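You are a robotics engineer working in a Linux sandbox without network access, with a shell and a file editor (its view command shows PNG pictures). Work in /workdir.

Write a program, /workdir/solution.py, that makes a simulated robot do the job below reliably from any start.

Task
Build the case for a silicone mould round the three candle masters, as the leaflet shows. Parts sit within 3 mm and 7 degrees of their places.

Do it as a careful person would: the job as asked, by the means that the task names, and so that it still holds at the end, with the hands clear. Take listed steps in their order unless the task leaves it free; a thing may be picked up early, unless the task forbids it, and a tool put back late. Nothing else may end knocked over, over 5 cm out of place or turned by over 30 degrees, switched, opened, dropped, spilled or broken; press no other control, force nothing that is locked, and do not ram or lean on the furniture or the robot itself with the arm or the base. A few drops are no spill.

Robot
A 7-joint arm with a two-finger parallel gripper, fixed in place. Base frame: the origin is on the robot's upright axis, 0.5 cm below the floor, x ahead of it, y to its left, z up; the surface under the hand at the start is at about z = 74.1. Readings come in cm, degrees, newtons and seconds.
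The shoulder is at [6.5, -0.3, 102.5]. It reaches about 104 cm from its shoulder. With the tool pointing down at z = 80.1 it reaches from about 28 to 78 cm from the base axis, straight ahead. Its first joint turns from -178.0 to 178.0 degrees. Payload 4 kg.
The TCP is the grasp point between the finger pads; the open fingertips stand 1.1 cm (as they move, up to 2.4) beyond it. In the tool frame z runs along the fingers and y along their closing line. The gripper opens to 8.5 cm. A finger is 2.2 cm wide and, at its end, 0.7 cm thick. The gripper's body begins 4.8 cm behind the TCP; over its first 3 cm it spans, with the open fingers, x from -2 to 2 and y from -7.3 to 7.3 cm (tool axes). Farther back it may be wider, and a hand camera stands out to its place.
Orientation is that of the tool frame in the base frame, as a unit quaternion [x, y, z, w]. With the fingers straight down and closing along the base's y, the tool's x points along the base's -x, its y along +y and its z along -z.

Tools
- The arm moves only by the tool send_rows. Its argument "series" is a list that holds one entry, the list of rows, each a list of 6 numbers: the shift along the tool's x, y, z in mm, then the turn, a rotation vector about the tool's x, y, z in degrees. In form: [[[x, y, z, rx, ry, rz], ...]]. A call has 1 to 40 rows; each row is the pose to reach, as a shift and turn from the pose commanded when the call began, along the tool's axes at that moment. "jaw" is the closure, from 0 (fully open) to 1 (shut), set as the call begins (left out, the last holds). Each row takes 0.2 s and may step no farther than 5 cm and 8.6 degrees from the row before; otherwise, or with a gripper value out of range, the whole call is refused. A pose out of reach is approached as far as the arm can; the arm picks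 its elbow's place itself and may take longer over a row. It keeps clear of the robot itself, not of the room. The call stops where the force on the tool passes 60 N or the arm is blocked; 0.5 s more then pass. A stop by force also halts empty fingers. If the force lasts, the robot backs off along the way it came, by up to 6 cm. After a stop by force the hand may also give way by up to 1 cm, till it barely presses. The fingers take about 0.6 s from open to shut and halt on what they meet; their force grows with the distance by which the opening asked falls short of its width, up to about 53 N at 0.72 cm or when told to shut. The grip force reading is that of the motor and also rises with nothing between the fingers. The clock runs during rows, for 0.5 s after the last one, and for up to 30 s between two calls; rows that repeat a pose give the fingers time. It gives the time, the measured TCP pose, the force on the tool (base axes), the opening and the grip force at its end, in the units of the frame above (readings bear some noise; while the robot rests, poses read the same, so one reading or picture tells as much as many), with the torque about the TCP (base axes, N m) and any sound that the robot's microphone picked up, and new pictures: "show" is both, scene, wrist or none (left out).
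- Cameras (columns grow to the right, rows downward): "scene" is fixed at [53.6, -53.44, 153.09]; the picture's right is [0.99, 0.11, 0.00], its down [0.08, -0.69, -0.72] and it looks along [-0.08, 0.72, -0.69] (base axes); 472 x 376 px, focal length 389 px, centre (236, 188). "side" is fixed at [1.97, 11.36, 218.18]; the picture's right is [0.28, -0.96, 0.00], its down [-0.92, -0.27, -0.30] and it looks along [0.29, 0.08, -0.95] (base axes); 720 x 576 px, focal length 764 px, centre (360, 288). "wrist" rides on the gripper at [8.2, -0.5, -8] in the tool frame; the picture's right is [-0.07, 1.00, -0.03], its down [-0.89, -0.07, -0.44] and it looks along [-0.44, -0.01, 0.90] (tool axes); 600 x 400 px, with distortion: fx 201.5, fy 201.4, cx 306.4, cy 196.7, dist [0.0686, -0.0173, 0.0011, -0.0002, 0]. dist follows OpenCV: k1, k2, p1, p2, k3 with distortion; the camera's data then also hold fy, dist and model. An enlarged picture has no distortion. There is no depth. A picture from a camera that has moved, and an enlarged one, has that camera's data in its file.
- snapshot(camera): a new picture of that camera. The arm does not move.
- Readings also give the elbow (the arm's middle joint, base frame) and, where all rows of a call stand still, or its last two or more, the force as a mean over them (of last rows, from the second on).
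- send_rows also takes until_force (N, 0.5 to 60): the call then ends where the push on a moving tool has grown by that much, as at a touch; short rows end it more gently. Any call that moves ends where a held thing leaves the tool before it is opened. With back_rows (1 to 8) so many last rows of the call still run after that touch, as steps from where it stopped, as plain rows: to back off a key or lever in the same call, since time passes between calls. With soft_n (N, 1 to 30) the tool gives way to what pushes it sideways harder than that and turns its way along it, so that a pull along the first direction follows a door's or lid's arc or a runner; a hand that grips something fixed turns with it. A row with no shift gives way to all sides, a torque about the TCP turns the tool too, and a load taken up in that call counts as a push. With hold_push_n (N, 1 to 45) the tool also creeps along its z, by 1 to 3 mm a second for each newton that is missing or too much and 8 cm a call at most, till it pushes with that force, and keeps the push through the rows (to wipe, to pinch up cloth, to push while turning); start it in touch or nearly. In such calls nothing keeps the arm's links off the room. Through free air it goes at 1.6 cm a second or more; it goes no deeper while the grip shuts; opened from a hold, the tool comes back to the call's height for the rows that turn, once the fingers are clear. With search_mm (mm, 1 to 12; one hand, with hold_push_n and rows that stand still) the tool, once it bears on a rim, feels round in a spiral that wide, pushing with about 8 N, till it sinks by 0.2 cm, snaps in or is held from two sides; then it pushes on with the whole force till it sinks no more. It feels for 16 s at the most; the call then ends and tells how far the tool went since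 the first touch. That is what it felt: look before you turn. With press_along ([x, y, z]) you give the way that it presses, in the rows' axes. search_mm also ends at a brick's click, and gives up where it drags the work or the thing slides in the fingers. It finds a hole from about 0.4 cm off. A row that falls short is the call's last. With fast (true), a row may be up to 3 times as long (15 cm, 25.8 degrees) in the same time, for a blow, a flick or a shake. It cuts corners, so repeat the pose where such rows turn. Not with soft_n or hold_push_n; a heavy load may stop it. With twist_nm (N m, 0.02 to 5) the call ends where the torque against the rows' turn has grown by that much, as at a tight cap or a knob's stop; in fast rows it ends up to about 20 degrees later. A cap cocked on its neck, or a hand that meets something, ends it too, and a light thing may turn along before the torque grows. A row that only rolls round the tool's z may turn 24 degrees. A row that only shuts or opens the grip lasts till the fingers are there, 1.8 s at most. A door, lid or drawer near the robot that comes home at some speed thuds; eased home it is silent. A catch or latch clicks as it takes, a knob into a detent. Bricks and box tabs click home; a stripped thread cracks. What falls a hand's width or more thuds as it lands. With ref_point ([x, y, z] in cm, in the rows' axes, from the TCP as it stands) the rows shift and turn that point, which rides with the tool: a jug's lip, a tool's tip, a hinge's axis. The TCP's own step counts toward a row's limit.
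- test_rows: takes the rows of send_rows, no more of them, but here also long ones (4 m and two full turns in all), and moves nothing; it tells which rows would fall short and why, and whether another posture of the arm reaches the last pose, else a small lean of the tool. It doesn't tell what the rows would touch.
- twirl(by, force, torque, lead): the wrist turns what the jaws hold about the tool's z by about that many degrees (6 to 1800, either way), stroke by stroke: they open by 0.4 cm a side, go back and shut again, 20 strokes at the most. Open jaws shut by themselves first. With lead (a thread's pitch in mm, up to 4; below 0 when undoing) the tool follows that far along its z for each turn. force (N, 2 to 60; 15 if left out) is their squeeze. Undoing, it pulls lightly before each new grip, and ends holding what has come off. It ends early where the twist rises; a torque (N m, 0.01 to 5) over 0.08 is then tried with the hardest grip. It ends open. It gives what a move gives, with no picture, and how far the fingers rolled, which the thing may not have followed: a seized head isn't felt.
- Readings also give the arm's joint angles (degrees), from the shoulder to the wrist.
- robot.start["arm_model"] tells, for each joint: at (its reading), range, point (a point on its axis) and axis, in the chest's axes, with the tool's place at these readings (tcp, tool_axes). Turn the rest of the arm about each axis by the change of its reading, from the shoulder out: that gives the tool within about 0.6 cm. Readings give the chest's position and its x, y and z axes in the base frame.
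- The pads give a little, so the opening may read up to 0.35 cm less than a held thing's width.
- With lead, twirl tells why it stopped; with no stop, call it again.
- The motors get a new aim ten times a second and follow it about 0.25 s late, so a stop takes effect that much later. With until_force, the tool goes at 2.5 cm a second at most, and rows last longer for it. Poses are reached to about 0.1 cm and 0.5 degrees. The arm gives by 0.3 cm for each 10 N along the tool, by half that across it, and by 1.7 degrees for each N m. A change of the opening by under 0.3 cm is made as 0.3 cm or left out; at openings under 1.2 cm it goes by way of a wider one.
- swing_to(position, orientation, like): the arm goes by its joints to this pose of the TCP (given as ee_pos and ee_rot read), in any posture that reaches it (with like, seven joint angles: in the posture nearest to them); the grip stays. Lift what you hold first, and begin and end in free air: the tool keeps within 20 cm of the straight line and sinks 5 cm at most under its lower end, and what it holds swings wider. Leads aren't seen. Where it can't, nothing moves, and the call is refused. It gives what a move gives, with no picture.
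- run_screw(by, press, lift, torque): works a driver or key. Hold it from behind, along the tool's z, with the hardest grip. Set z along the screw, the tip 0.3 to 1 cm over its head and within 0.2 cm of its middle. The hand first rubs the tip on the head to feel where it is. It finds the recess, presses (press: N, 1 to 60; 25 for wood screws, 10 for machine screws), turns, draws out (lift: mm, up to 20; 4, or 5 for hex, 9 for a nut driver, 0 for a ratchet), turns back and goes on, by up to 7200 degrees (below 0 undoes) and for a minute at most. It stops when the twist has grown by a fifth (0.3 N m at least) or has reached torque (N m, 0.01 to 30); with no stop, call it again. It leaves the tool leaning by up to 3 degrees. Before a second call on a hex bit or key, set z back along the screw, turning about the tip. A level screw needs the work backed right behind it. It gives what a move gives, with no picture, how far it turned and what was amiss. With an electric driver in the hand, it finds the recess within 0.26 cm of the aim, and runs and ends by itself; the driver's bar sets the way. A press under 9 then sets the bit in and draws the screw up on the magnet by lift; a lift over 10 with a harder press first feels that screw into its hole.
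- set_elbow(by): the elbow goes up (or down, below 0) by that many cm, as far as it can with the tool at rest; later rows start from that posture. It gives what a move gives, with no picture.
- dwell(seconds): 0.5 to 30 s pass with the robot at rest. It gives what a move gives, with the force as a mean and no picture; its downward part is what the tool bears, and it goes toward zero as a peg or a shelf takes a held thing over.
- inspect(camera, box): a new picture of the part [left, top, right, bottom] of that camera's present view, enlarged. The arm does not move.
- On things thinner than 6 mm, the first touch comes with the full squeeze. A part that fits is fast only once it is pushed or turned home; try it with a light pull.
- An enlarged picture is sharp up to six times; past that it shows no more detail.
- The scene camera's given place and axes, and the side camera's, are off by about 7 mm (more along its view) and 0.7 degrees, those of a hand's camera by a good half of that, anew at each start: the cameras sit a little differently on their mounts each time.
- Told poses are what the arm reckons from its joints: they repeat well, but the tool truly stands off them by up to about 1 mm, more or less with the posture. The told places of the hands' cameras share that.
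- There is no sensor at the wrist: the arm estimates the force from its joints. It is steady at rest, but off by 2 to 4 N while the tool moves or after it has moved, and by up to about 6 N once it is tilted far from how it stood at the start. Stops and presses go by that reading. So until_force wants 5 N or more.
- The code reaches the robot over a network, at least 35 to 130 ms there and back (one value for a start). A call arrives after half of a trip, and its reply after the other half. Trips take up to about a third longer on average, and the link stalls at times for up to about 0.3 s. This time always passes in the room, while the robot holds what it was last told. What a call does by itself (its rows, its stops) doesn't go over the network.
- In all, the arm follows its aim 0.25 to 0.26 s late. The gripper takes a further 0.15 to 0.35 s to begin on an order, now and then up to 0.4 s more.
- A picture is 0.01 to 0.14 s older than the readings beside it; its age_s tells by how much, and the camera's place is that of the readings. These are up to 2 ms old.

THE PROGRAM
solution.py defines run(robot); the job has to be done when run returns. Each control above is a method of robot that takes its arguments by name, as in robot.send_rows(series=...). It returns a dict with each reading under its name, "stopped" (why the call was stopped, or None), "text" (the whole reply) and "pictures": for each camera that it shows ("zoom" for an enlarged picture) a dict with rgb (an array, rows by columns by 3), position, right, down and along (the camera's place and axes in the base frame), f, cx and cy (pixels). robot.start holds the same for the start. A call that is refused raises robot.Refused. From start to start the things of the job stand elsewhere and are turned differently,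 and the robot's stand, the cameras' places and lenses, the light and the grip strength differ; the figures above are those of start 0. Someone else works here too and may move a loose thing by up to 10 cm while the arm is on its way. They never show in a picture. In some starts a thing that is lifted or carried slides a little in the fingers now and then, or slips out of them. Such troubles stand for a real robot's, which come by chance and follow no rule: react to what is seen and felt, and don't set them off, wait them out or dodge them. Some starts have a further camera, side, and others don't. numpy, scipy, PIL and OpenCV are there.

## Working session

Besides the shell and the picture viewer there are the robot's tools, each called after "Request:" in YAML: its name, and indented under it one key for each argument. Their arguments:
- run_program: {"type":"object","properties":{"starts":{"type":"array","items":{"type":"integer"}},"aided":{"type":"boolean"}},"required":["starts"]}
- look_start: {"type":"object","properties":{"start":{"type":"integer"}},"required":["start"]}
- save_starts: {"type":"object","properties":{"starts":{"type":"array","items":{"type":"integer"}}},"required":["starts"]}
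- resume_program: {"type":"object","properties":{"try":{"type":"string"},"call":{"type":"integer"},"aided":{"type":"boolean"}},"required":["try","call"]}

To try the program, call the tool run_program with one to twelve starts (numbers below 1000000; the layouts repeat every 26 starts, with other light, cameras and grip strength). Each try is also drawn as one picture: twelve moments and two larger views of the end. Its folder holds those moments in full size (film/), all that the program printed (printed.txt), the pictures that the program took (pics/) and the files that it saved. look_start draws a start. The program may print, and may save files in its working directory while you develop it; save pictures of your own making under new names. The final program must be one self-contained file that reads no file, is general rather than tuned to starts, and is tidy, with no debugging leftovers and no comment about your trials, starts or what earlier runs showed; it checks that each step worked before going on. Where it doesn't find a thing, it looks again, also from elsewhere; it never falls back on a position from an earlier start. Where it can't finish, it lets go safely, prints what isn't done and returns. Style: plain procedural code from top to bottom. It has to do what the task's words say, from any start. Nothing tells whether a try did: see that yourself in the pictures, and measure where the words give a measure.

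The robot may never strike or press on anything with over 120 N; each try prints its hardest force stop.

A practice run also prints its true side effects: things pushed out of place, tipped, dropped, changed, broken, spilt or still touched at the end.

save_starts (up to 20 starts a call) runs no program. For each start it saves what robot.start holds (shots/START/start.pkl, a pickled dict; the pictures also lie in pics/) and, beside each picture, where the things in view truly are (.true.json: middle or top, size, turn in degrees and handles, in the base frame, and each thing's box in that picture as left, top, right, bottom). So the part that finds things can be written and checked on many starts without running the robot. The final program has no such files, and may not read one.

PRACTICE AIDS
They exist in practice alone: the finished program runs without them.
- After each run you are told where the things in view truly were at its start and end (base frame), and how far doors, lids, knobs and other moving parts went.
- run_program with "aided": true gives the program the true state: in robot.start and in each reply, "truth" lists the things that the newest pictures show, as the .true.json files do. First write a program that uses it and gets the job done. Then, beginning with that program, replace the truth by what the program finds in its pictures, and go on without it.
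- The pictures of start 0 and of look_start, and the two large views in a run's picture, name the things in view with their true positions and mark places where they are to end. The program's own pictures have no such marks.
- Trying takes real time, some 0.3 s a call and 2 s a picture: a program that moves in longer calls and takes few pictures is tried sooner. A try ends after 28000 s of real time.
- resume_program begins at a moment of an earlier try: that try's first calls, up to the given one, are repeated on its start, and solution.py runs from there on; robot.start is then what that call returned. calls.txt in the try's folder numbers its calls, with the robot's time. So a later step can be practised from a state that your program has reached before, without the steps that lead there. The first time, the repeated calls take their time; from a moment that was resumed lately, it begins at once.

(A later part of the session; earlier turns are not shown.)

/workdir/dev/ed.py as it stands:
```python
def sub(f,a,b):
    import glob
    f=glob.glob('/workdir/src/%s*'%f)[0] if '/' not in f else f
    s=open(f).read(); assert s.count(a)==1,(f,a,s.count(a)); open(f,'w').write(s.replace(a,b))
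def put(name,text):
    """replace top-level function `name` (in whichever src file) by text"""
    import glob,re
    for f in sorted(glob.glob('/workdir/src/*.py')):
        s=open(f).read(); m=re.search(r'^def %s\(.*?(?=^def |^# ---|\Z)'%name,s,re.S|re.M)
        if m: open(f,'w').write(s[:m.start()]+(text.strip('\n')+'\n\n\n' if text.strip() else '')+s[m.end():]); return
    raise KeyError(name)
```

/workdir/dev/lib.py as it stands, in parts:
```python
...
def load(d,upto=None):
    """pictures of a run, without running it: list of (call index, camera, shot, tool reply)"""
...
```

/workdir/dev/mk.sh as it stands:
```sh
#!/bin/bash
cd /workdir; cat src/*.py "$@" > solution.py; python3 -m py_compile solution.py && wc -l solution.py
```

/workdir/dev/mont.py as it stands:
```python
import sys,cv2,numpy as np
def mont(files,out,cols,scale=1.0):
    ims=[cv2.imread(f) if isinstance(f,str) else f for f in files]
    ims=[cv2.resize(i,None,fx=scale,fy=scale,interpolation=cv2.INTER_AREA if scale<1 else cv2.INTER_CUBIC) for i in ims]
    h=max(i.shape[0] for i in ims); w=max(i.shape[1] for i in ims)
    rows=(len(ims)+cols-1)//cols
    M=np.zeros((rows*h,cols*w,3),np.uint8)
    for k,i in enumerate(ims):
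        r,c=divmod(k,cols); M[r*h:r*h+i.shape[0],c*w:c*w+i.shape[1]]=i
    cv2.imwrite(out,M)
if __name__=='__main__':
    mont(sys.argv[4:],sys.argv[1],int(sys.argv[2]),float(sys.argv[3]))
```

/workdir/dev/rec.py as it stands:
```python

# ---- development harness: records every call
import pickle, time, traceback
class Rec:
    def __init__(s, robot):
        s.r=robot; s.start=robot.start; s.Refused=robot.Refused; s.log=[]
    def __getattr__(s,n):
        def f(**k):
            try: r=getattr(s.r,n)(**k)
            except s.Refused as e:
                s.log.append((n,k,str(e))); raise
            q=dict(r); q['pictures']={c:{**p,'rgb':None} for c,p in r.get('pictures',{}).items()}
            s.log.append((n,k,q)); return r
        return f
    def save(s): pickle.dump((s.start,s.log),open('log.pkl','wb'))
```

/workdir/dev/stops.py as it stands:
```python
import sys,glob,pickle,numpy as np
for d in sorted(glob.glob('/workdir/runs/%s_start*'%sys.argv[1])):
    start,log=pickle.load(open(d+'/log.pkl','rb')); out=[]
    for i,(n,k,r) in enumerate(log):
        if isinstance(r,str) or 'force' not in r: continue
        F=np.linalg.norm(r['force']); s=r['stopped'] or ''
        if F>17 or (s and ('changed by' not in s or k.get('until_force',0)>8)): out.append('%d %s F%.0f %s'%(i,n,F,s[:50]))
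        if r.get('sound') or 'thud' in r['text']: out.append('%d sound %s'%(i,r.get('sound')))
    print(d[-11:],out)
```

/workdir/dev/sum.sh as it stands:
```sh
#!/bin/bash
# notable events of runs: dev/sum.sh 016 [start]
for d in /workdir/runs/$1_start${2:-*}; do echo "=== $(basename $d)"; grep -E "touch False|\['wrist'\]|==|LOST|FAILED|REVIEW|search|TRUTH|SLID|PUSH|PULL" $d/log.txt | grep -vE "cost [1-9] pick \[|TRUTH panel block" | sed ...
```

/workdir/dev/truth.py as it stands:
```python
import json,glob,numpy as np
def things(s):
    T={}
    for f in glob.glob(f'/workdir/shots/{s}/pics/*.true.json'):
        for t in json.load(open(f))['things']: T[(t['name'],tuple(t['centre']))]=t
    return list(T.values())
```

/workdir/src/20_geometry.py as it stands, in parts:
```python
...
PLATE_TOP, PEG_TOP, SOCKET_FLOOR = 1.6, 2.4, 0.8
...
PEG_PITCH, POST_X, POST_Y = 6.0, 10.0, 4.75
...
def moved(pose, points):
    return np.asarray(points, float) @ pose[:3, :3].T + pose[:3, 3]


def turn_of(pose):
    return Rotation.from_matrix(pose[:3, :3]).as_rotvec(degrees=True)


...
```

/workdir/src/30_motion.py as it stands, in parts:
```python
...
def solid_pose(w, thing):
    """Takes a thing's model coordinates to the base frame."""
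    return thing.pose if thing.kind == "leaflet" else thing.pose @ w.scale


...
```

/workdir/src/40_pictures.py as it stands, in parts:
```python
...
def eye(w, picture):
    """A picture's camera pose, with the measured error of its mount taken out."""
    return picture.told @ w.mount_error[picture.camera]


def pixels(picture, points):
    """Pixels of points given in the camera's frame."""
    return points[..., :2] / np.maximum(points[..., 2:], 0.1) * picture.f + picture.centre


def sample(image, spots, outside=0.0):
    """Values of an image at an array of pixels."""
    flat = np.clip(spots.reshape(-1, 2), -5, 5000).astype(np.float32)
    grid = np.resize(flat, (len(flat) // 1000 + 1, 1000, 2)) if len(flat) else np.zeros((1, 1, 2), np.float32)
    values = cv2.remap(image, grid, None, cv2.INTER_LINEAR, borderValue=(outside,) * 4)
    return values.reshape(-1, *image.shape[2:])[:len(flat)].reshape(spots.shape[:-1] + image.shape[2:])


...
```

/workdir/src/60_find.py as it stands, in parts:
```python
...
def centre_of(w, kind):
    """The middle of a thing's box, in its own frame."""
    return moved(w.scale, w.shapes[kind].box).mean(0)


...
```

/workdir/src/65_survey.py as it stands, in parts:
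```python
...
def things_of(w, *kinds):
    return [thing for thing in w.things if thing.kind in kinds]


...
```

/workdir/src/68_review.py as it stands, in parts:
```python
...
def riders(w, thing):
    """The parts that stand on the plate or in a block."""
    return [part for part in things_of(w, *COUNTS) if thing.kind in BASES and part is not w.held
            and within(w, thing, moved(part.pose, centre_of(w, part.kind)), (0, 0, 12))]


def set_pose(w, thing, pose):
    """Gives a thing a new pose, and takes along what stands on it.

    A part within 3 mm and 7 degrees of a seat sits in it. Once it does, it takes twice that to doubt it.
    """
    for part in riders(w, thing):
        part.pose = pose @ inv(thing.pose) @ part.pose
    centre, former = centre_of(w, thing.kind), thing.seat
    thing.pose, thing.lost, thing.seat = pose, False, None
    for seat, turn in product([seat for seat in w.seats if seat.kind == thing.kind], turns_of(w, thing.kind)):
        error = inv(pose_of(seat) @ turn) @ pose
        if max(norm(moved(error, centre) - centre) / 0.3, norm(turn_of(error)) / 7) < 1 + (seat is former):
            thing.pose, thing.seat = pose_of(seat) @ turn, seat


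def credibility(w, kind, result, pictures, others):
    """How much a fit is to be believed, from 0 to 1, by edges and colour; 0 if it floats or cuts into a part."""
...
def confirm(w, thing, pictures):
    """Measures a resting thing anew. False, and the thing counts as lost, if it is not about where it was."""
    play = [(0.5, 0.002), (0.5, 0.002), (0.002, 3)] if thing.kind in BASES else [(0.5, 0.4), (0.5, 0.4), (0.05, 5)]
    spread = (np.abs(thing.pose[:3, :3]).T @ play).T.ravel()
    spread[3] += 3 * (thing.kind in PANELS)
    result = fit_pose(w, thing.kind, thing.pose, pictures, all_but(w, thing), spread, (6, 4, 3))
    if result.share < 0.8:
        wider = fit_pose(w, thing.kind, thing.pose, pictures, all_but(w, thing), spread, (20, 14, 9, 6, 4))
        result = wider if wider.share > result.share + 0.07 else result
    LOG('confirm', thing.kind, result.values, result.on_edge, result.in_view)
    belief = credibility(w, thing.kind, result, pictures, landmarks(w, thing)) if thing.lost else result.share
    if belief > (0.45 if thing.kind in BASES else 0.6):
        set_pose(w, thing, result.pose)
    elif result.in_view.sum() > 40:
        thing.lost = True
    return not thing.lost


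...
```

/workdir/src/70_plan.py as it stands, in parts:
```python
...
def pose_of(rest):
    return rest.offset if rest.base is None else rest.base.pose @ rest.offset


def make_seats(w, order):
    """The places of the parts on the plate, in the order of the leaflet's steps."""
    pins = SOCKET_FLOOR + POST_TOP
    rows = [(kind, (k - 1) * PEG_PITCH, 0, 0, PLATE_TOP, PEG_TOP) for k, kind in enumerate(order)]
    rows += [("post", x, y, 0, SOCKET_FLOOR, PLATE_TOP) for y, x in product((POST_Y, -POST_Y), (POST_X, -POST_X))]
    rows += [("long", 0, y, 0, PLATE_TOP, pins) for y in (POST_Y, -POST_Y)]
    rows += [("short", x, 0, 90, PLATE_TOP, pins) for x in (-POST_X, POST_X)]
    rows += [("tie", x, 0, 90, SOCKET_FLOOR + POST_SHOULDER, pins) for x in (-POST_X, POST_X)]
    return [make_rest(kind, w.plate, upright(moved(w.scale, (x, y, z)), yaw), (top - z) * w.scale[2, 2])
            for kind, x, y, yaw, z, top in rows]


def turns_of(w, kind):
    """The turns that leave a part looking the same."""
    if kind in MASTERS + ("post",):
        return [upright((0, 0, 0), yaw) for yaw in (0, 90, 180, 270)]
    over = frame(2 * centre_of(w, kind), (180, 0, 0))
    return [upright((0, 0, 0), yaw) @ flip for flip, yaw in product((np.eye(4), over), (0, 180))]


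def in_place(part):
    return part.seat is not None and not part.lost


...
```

```bash
cd /workdir; cp -r src /tmp/src028; ls runs/028_start222 | tr '\n' ' '; dev/sum.sh 028 '*' 14; python3 dev/stops.py 028; grep -n "confirm post\|search" runs/028_start222/log.txt | tail -22 | cut -c1-160; grep -c rolled runs/028*/log.txt | tr '\n' ' '
```

```text
calls.txt film film.png holds.pkl log.pkl log.txt pics printed.txt solution.py w.pkl w0.pkl wr360.pkl === 028_start222
[57] == bubble 102.1 cost 12 pick [25. 0.] put [25. 0.] x-1.1 w3.7 r85 -> seat
[235] == long 406.5 cost 10 pick [40. 2.] put [40. 0.] x-3.0 w0.4 r81 -> seat
[302] hold SLID [ 0.8 -0. -0.92] [ 0.01 -6.25 -0.03] [ 90 157] [ 98 159] rolled
[360] REVIEW [39.36 53.53 75.36]
[370] == post 645.0 None
=== 028_start229
[70] hold SLID [-0.11 0. -0.6 ] [0.07 4.21 0.1 ] [99 66] [103 66] 
[96] hold SLID [-0.04 0.01 -0.46] [ 0.08 -0.71 0.21] [72 45] [92 45] 
[356] REVIEW [44.98 33.1 76.79]
=== 028_start233
[198] hold SLID [ 0.14 -0.04 -1.85] [-0.74 -0.22 0.13] [125 85] [143 85] 
[331] == tie 554.8 cost 12 pick [40. -8.] put [40. 0.] x-0.9 w2.0 r84 -> seat
[353] REVIEW [61.66 10.3 75.89]
=== 028_start234
[117] PUSH [0.04 0.02 0.21]
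[342] REVIEW [61.53 24.3 73.9 ]
=== 028_start235
[340] REVIEW [51.69 42.56 78.18]
=== 028_start236
[345] REVIEW [58.71 36.42 73.03]
=== 028_start237
[94] PUSH [ 0.06 -0.02 0.25]
[139] hold SLID [-0.18 0.04 -0.21] [-0.12 2.11 0.21] [76 0] [85 0] 
[243] == long 390.6 cost 10 pick [ 0. -6.] put [0. 0.] x0.0 w0.4 r75 -> seat
[261] PUSH [ 0.21 -0.03 0.28]
[332] == tie 557.0 cost 13 pick [ 0. -18.] put [0. 0.] x0.0 w1.9 r71 -> seat
[348] hold SLID [ 0.01 -0.04 -0.32] [-7.01 -0.42 -0.24] [96 0] [104 0] 
[359] REVIEW [59.22 23.93 72.24]
=== 028_start238
[94] PUSH [ 0.01 -0.01 0.18]
[352] REVIEW [45.69 44.79 75.18]
=== 028_start239
[86] hold SLID [ 0.09 -0. -0.23] [ 0.18 -5.27 0.01] [91 11] [124 11] 
[258] hold SLID [ 0.13 -0.05 -0.3 ] [-0.36 0.01 0.19] [146 195] [155 195] rolled
[363] REVIEW [63.32 27.07 65. ]
=== 028_start240
[77] == fluted 138.4 cost 12 pick [17. 0.] put [17. 0.] x-0.3 w4.3 r78 -> seat
[318] GRASP FAILED row 8: SLIP 0.0 11.34
[321] REVIEW [64.67 7.18 85.94]
[330] search tie 0.81 (([63.37, 5.43, 75.42]), ([0., 0., 1.]))
[331] TRUTH tie bar [63.5, 5.4, 75.4] 48.0 0 z0 0.0
[375] REVIEW [28.25 43.36 74.58]
=== 028_start241
[233] == long 390.0 cost 10 pick [ 0. -6.] put [0. 0.] x0.0 w0.3 r75 -> seat
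[329] GRASP FAILED None 3.8 -0.09
[332] REVIEW [20.8 59.96 72.28]
[343] search tie 0.86 (([19.49, 67.77, 73.11]), ([0., 0., 1.]))
[344] TRUTH tie bar [19.5, 67.8, 73.1] -125.0 0 z0 0.1
[366] REVIEW [50.78 42.1 72.29]
=== 028_start242
[348] REVIEW [49.66 25.5 64.59]
28_start222 []
28_start229 []
28_start233 []
28_start234 []
28_start235 []
28_start236 []
28_start237 ['260 send_rows F4 stopped in row 3: the force on the tool changed by']
28_start238 ['93 send_rows F1 stopped in row 3: the force on the tool changed by']
28_start239 []
28_start240 ['317 send_rows F2 stopped in row 8: the held thing left the tool; th', '317 sound None']
28_start241 []
28_start242 []
31:[126] confirm post [-0.02  0.1   0.01 -0.07 -0.   -2.91 -0.04 -0.01] [207 162] [220 169]
37:[145] confirm post [-0.04  0.01  0.    0.07  0.04 -0.56  0.04  0.01] [130 105] [164 112]
39:[148] confirm post [-0.04  0.02  0.02 -0.08 -0.02 -4.78  0.   -0.04] [207 163] [223 173]
45:[167] confirm post [-0.02 -0.03  0.01  0.    0.03 -0.48  0.04  0.01] [131 120] [156 123]
47:[170] confirm post [-0.05  0.03 -0.01 -0.    0.22 -2.45 -0.01  0.  ] [207 163] [220 168]
53:[189] confirm post [-0.04 -0.03  0.02  0.03 -0.02 -0.    0.03 -0.01] [128  96] [150 101]
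55:[192] confirm post [-0.04  0.02 -0.01 -0.02 -0.02  2.2  -0.04  0.  ] [166 153] [176 161]
61:[211] confirm post [-0.02 -0.04  0.01 -0.08 -0.01 -0.4   0.06  0.02] [128 100] [154 103]
118:[369] confirm post [ 0.02 -0.01 -0.    0.01  0.1   0.   -0.   -0.  ] [76  1 99 56 39] [ 77   1 110  59  45]
119:[369] confirm post [-0.04 -0.11  0.   -0.01 -0.02 -1.96  0.    0.  ] [  7  22 134  57   6] [  8  32 135  58   6]
120:[369] confirm post [  0.59   0.39  -0.    -0.02  -0.02 -21.21  -0.05  -0.01] [41 71  0  0 84] [41 83  0  0 84]
121:[369] confirm post [ 0.01 -0.04  0.    0.   -0.02 -1.61  0.02 -0.  ] [99 82 47  7 81] [128  82  52   7  89]
runs/028_start222/log.txt:6 runs/028_start229/log.txt:3 runs/028_start233/log.txt:5 runs/028_start234/log.txt:0 runs/028_start235/log.txt:0 runs/028_start236/log.txt:2 runs/028_start237/log.txt:1 runs/028_start238/log.txt:5 runs/028_start239/log.txt:3 runs/028_start240/log.txt:4 runs/028_start241/log.txt:1 runs/028_start242/log.txt:2 
```

```bash
cd /workdir && python3 - <<'E'
import sys; sys.path.insert(0,'dev')
from ed import *
put('set_pose','''
def set_pose(w, thing, pose):
    """Gives a thing a new pose, and takes along what stands on it.

    A part within 3 mm and 7 degrees of a seat sits in it. The seat then holds it, till it is seen well off it.
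    """
    for part in riders(w, thing):
        part.pose = pose @ inv(thing.pose) @ part.pose
    centre, former = centre_of(w, thing.kind), thing.seat
    thing.pose, thing.lost, thing.seat = pose, False, None
    for seat, turn in product([seat for seat in w.seats if seat.kind == thing.kind], turns_of(w, thing.kind)):
        error = inv(pose_of(seat) @ turn) @ pose
        most_shift, most_turn = ((1, 1, 0.5), (14, 14, 30)) if seat is former else (0.3, 7)
        if norm((moved(error, centre) - centre) / most_shift) < 1 and norm(turn_of(error) / most_turn) < 1:
            thing.pose, thing.seat = pose_of(seat) @ turn, seat
''')
sub('68','    if result.share < 0.8:\n','    if result.share < (0.65 if in_place(thing) else 0.8):\n')
E
python3 - <<'E'
import sys; sys.path.insert(0,'/workdir/dev')
from lib import *
import re
ims=[]
for d in sorted(glob.glob('runs/028*'))[3:9]:
    w,pic,out,log=load(d); L=open(d+'/log.txt').read(); a=int(re.findall(r'\[(\d+)\] touch',L)[-1])
    lf=things_of(w,'leaflet')[0]; best=None
    x,z=np.meshgrid(np.linspace(-20,20,520),np.linspace(28.5,0,370)); pts=moved(lf.pose,np.dstack([x,0*x,z]))
    acc=np.zeros((370,520,3)); wt=np.zeros((370,520))
    for j in range(len(out)):
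        if out[j][0]<130 and out[j][1]=='wrist':
            p=pic(j); q=moved(inv(eye(w,p)),pts); s=pixels(p,q); g=np.gradient(s,axis=(0,1)); res=np.minimum(norm(g[0],axis=2),norm(g[1],axis=2))*(sample(p.free,s)>.9)*(q[...,2]>5); m=res>wt; acc[m]=sample(p.raw.astype(np.float32),s)[m]; wt[m]=res[m]
    ims.append(acc[:,:,::-1].astype('uint8'))
mont(ims,'pics/m1.png',3)
E
```

```text
(no output)
```

View /workdir/pics/m1.png

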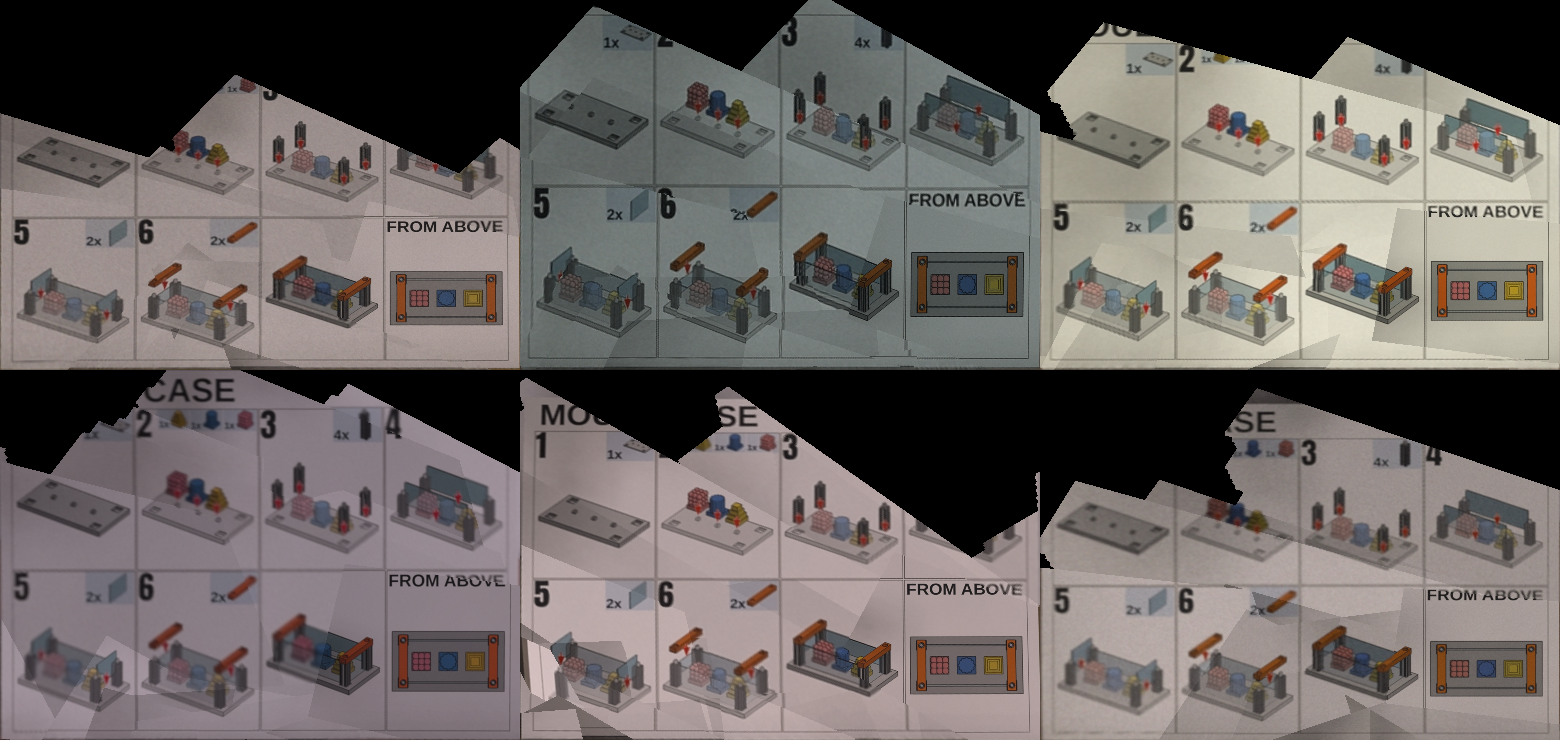

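View /workdir/runs/028_start241/film.png

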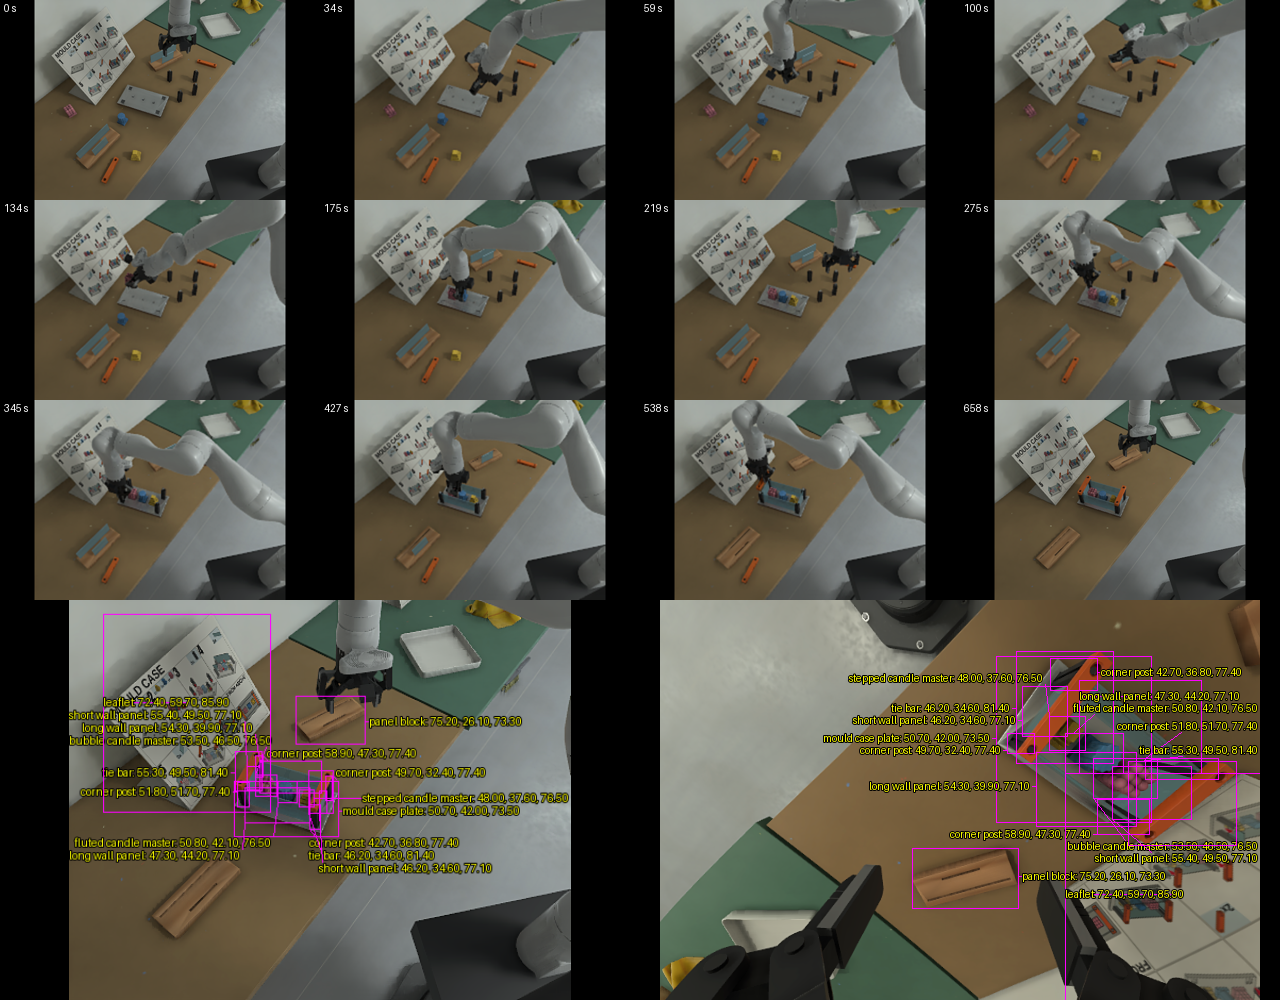

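```bash
cd /workdir && python3 - <<'E'
import sys; sys.path.insert(0,'/workdir/dev')
from lib import *
import re
ims=[]
for d in ('028_start234','028_start235','028_start238','028_start239'):
    w,pic,out,log=load(d); vars(w).update(pickle.load(open('runs/%s/w0.pkl'%d,'rb'))); a=int(re.findall(r'\[(\d+)\] touch',open('runs/%s/log.txt'%d).read())[-1])
    x,y=np.meshgrid(np.linspace(-14,14,640),np.linspace(8,-8,366)); pts=moved(solid_pose(w,w.plate),np.dstack([x,y,0*x+1.6]))
    P=[pic(j) for j in range(len(out)) if out[j][0]<a-4]; p=max(P,key=lambda p:p.f*((eye(w,p)[2,3]-pts[0,0,2])/norm(eye(w,p)[:3,3]-pts.mean((0,1))))**4)
    ims.append(sample(p.raw.astype(np.float32),pixels(p,moved(inv(eye(w,p)),pts)))[:,:,::-1].astype('uint8'))
mont(ims,'pics/m1.png',2)
E
python3 -c "
import json
for k in (0,1,7):
    T=json.load(open('/workdir/shots/%d/pics/000_scene.true.json'%k)); T=T if isinstance(T,list) else T.get('things',T)
    print([t for t in T if 'plate' in t['name'] or 'bubble' in t['name']])
"
```

```text
[{'name': 'mould case plate', 'centre': [61.6, 24.3, 75.3], 'size': [26.2, 14.2, 2.5], 'yaw': -54.0, 'tilt': 0, 'foot_top_z': [74.1, 76.6], 'box': [249, 168, 345, 248]}, {'name': 'bubble candle master', 'centre': [42.5, 21.5, 76.7], 'size': [4.4, 4.4, 5.3], 'yaw': 72.0, 'tilt': 0, 'foot_top_z': [74.1, 79.4], 'box': [215, 190, 236, 216]}]
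[{'name': 'mould case plate', 'centre': [51.7, 42.6, 79.5], 'size': [22.9, 12.4, 2.5], 'yaw': 127.0, 'tilt': 0, 'foot_top_z': [78.3, 80.7], 'box': [267, 151, 317, 214]}, {'name': 'bubble candle master', 'centre': [17.7, 54.4, 80.9], 'size': [3.9, 3.9, 5.3], 'yaw': -45.0, 'tilt': 0, 'foot_top_z': [78.3, 83.5], 'box': [219, 102, 231, 122]}]
[{'name': 'mould case plate', 'centre': [50.7, 42.1, 73.5], 'size': [21.9, 11.8, 2.4], 'yaw': -122.0, 'tilt': 0, 'foot_top_z': [72.4, 74.7], 'box': [218, 162, 312, 216]}, {'name': 'bubble candle master', 'centre': [51.0, 75.8, 74.9], 'size': [3.7, 3.7, 5.1], 'yaw': -61.0, 'tilt': 0, 'foot_top_z': [72.4, 77.4], 'box': [296, 117, 311, 136]}]
```

View /workdir/pics/m1.png

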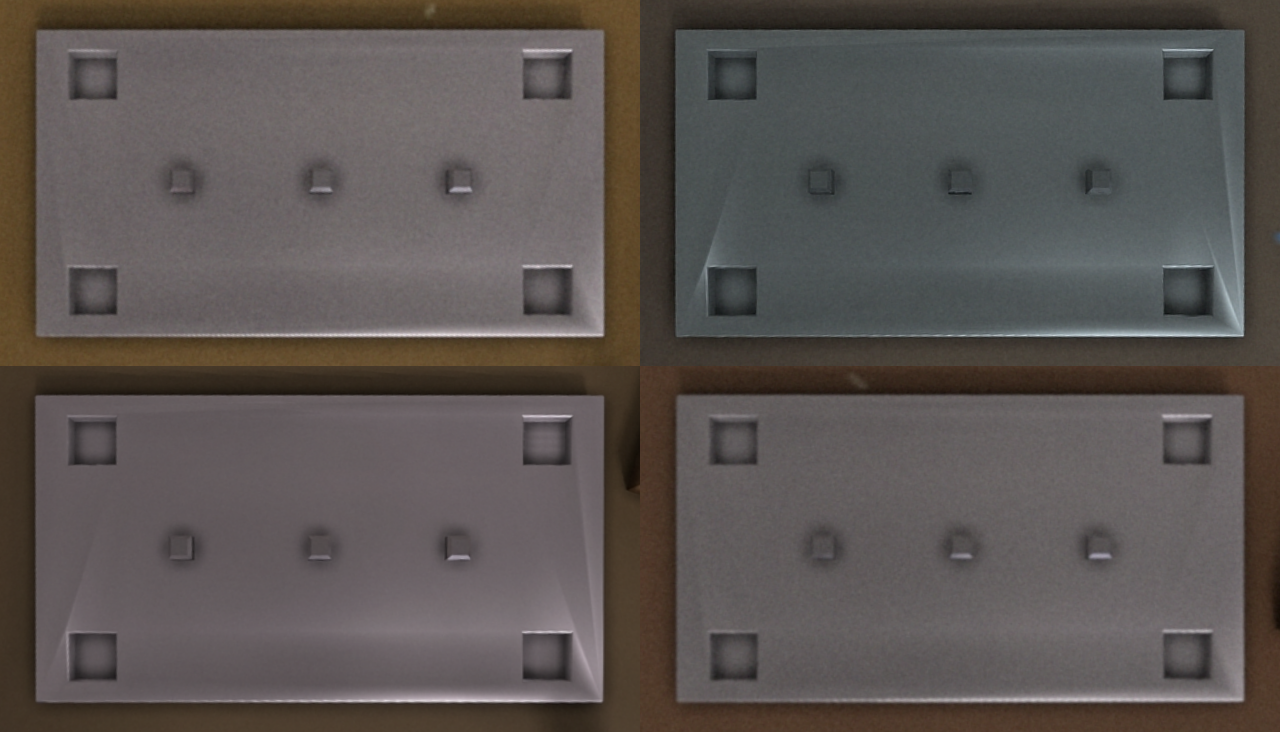

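```bash
cd /workdir && cat dev/t3.py; export OMP_NUM_THREADS=1 OPENBLAS_NUM_THREADS=1; python3 dev/t3.py > /tmp/a.txt 2>&1 & sleep 5; python3 - <<'E'
import sys; sys.path.insert(0,'dev')
from ed import *
sub('70','''    rows = [(kind, (k - 1) * PEG_PITCH, 0, 0, PLATE_TOP, PEG_TOP) for k, kind in enumerate(order)]
''','''    rows = [(kind, (1 - k) * PEG_PITCH, 0, 0, PLATE_TOP, PEG_TOP) for k, kind in enumerate(reversed(order))]
''')
E
python3 dev/t3.py > /tmp/b.txt 2>&1; wait; cut -c1-170 /tmp/a.txt; echo; diff /tmp/a.txt /tmp/b.txt | grep '^>' | cut -c1-170
```

```text
from lib import *
from truth import things
def world(k):
    T=things(k); st=pickle.load(open(f'shots/{k}/start.pkl','rb')); w=make_world(SimpleNamespace(start=st))
    pl=[t for t in T if 'plate' in t['name']][0]; s=pl['size'][0]/25; h=[t for t in T if 'post' in t['name']][0]['size'][2]/8.5
    w.scale=np.diag([s,s,h,1]); w.things=[t for t in map(true_thing,T) if t.kind in list(COUNTS)+['plate']]; w.plate=things_of(w,'plate')[0]
    for t in w.things: t.lost=False
    for l in things_of(w,'long'):
        if l.pose[:3,1]@direction(bearing(w,l.pose[:3,3]))>0: l.pose=l.pose@upright((0,0,0),180)
        add_thing(w,'block',l.pose@frame((0,2.2*s,-.57*h)))
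    if w.plate.pose[:3,0]@direction(bearing(w,w.plate.pose[:3,3])-90)<0: w.plate.pose=w.plate.pose@upright((0,0,0),180)
    w.ahead=bearing(w,w.plate.pose[:3,3]); w.table_bounds = ConvexHull(obstacles(w)[:, :2]).equations; w.seats=make_seats(w,MASTERS); return w
def say(pl):
    g=inv(pl.grip.pose); t=lambda p:np.degrees(np.arcsin(p[2,0])); lean=np.degrees(np.arcsin(pl.pick.way[0][2,1]))
    a,b=t(pl.pick.way[0]),t(pl.put.way[0])
    return '%.0f'%pl.cost+('t%.0f'%a if abs(a)>1 else '')+('>%.0f'%b if abs(a-b)>1 else '')+('x%.0f'%g[0,3] if abs(g[0,3])>1 else '')+('w%.1f'%pl.grip.width if pl.grip.cost>=4 else '')+('L%.0f'%lean if abs(lean)>1 else '')
def route(w,p,seat):
    out=''
    for n in range(6):
        pl=plan_move(w,p,[seat])
        if pl.cost>25: pl=min(pl,plan_detour(w,p,seat),key=lambda q:q.cost)
        if not np.isfinite(pl.cost): out+='NONE(%d,%d)'%(norm((p.pose[:3,3]-w.shoulder)[:2]),norm((pose_of(seat)[:3,3]-w.shoulder)[:2])); break
        if pl.rest is None: out+='SLIDE%.0f%s%.0f/'%(pl.cost,(pl.way[-1]-pl.way[2])[:2,3].round(),turn_of(pl.way[-1]@inv(pl.way[2]))[2]); p.pose=pl.goal; continue
        out+=say(pl); p.pose=pose_of(pl.rest)
        if pl.rest is seat: break
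        out+='/%s/'%('slot' if pl.rest.base else 'tab')
    p.pose=pose_of(seat); return out
if __name__=='__main__':
  for k in map(int,sys.argv[1:]) if sys.argv[1:] else range(26):
    w=world(k); out='%2d'%k; t0=time.time()
    for seat in w.seats:
        plans=[(plan_move(w,p,[seat]),p) for p in things_of(w,seat.kind) if not p.placed]
        if not plans: out+=' %s:?'%seat.kind[:2]; continue
        pl,p=min(plans,key=lambda a:a[0].cost); p.placed=True
        r=route(w,p,seat)
        if pl.cost>5.5: out+=' '+seat.kind[:2]+r
    print(out,'%.0fs'%(time.time()-t0),flush=True)
 0 2s
 1 3s
 2 3s
 3 lo9t10L-4 5s
 4 lo6t5L-2 2s
 5 2s
 6 fl12t17w4.3 st7 2s
 7 bu7t40 lo10L-6 sh7 6s
 8 lo6t17 sh7 4s
 9 fl6t25 2s
10 lo6t25x-3 3s
11 2s
12 lo7t33x-3 sh6 sh6t25 4s
13 lo7t33x-3 sh6 4s
14 bu13t25x-1w3.7 lo10t40x-3w0.4L2 sh6t10 sh6t25 5s
15 3s
16 ti6t5x-3 4s
17 2s
18 lo7t33x-3 4s
19 2s
20 lo10t17x-3L4 5s
21 2s
22 st13w2.0 ti6t40 2s
23 ti18t33 3s
24 3s
25 ti12t40L-8 3s

>  6 st7 fl12t17w4.3 2s
>  7 bu14t40x-1w3.6 lo10L-6 sh7 6s
>  9 fl6t33 2s
> 10 lo6t25x-3 2s
> 24 2s
```

```bash
cd /workdir && python3 - <<'E'
import sys; sys.path.insert(0,'dev')
from ed import *
sub('70','''(1 - k) * PEG_PITCH, 0, 0, PLATE_TOP, PEG_TOP) for k, kind in enumerate(reversed(order))]''','''(k - 1) * PEG_PITCH, 0, 0, PLATE_TOP, PEG_TOP) for k, kind in enumerate(order)]''')
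E
dev/mk.sh dev/rec.py dev/h4.py
```

```text
1960 solution.py
```

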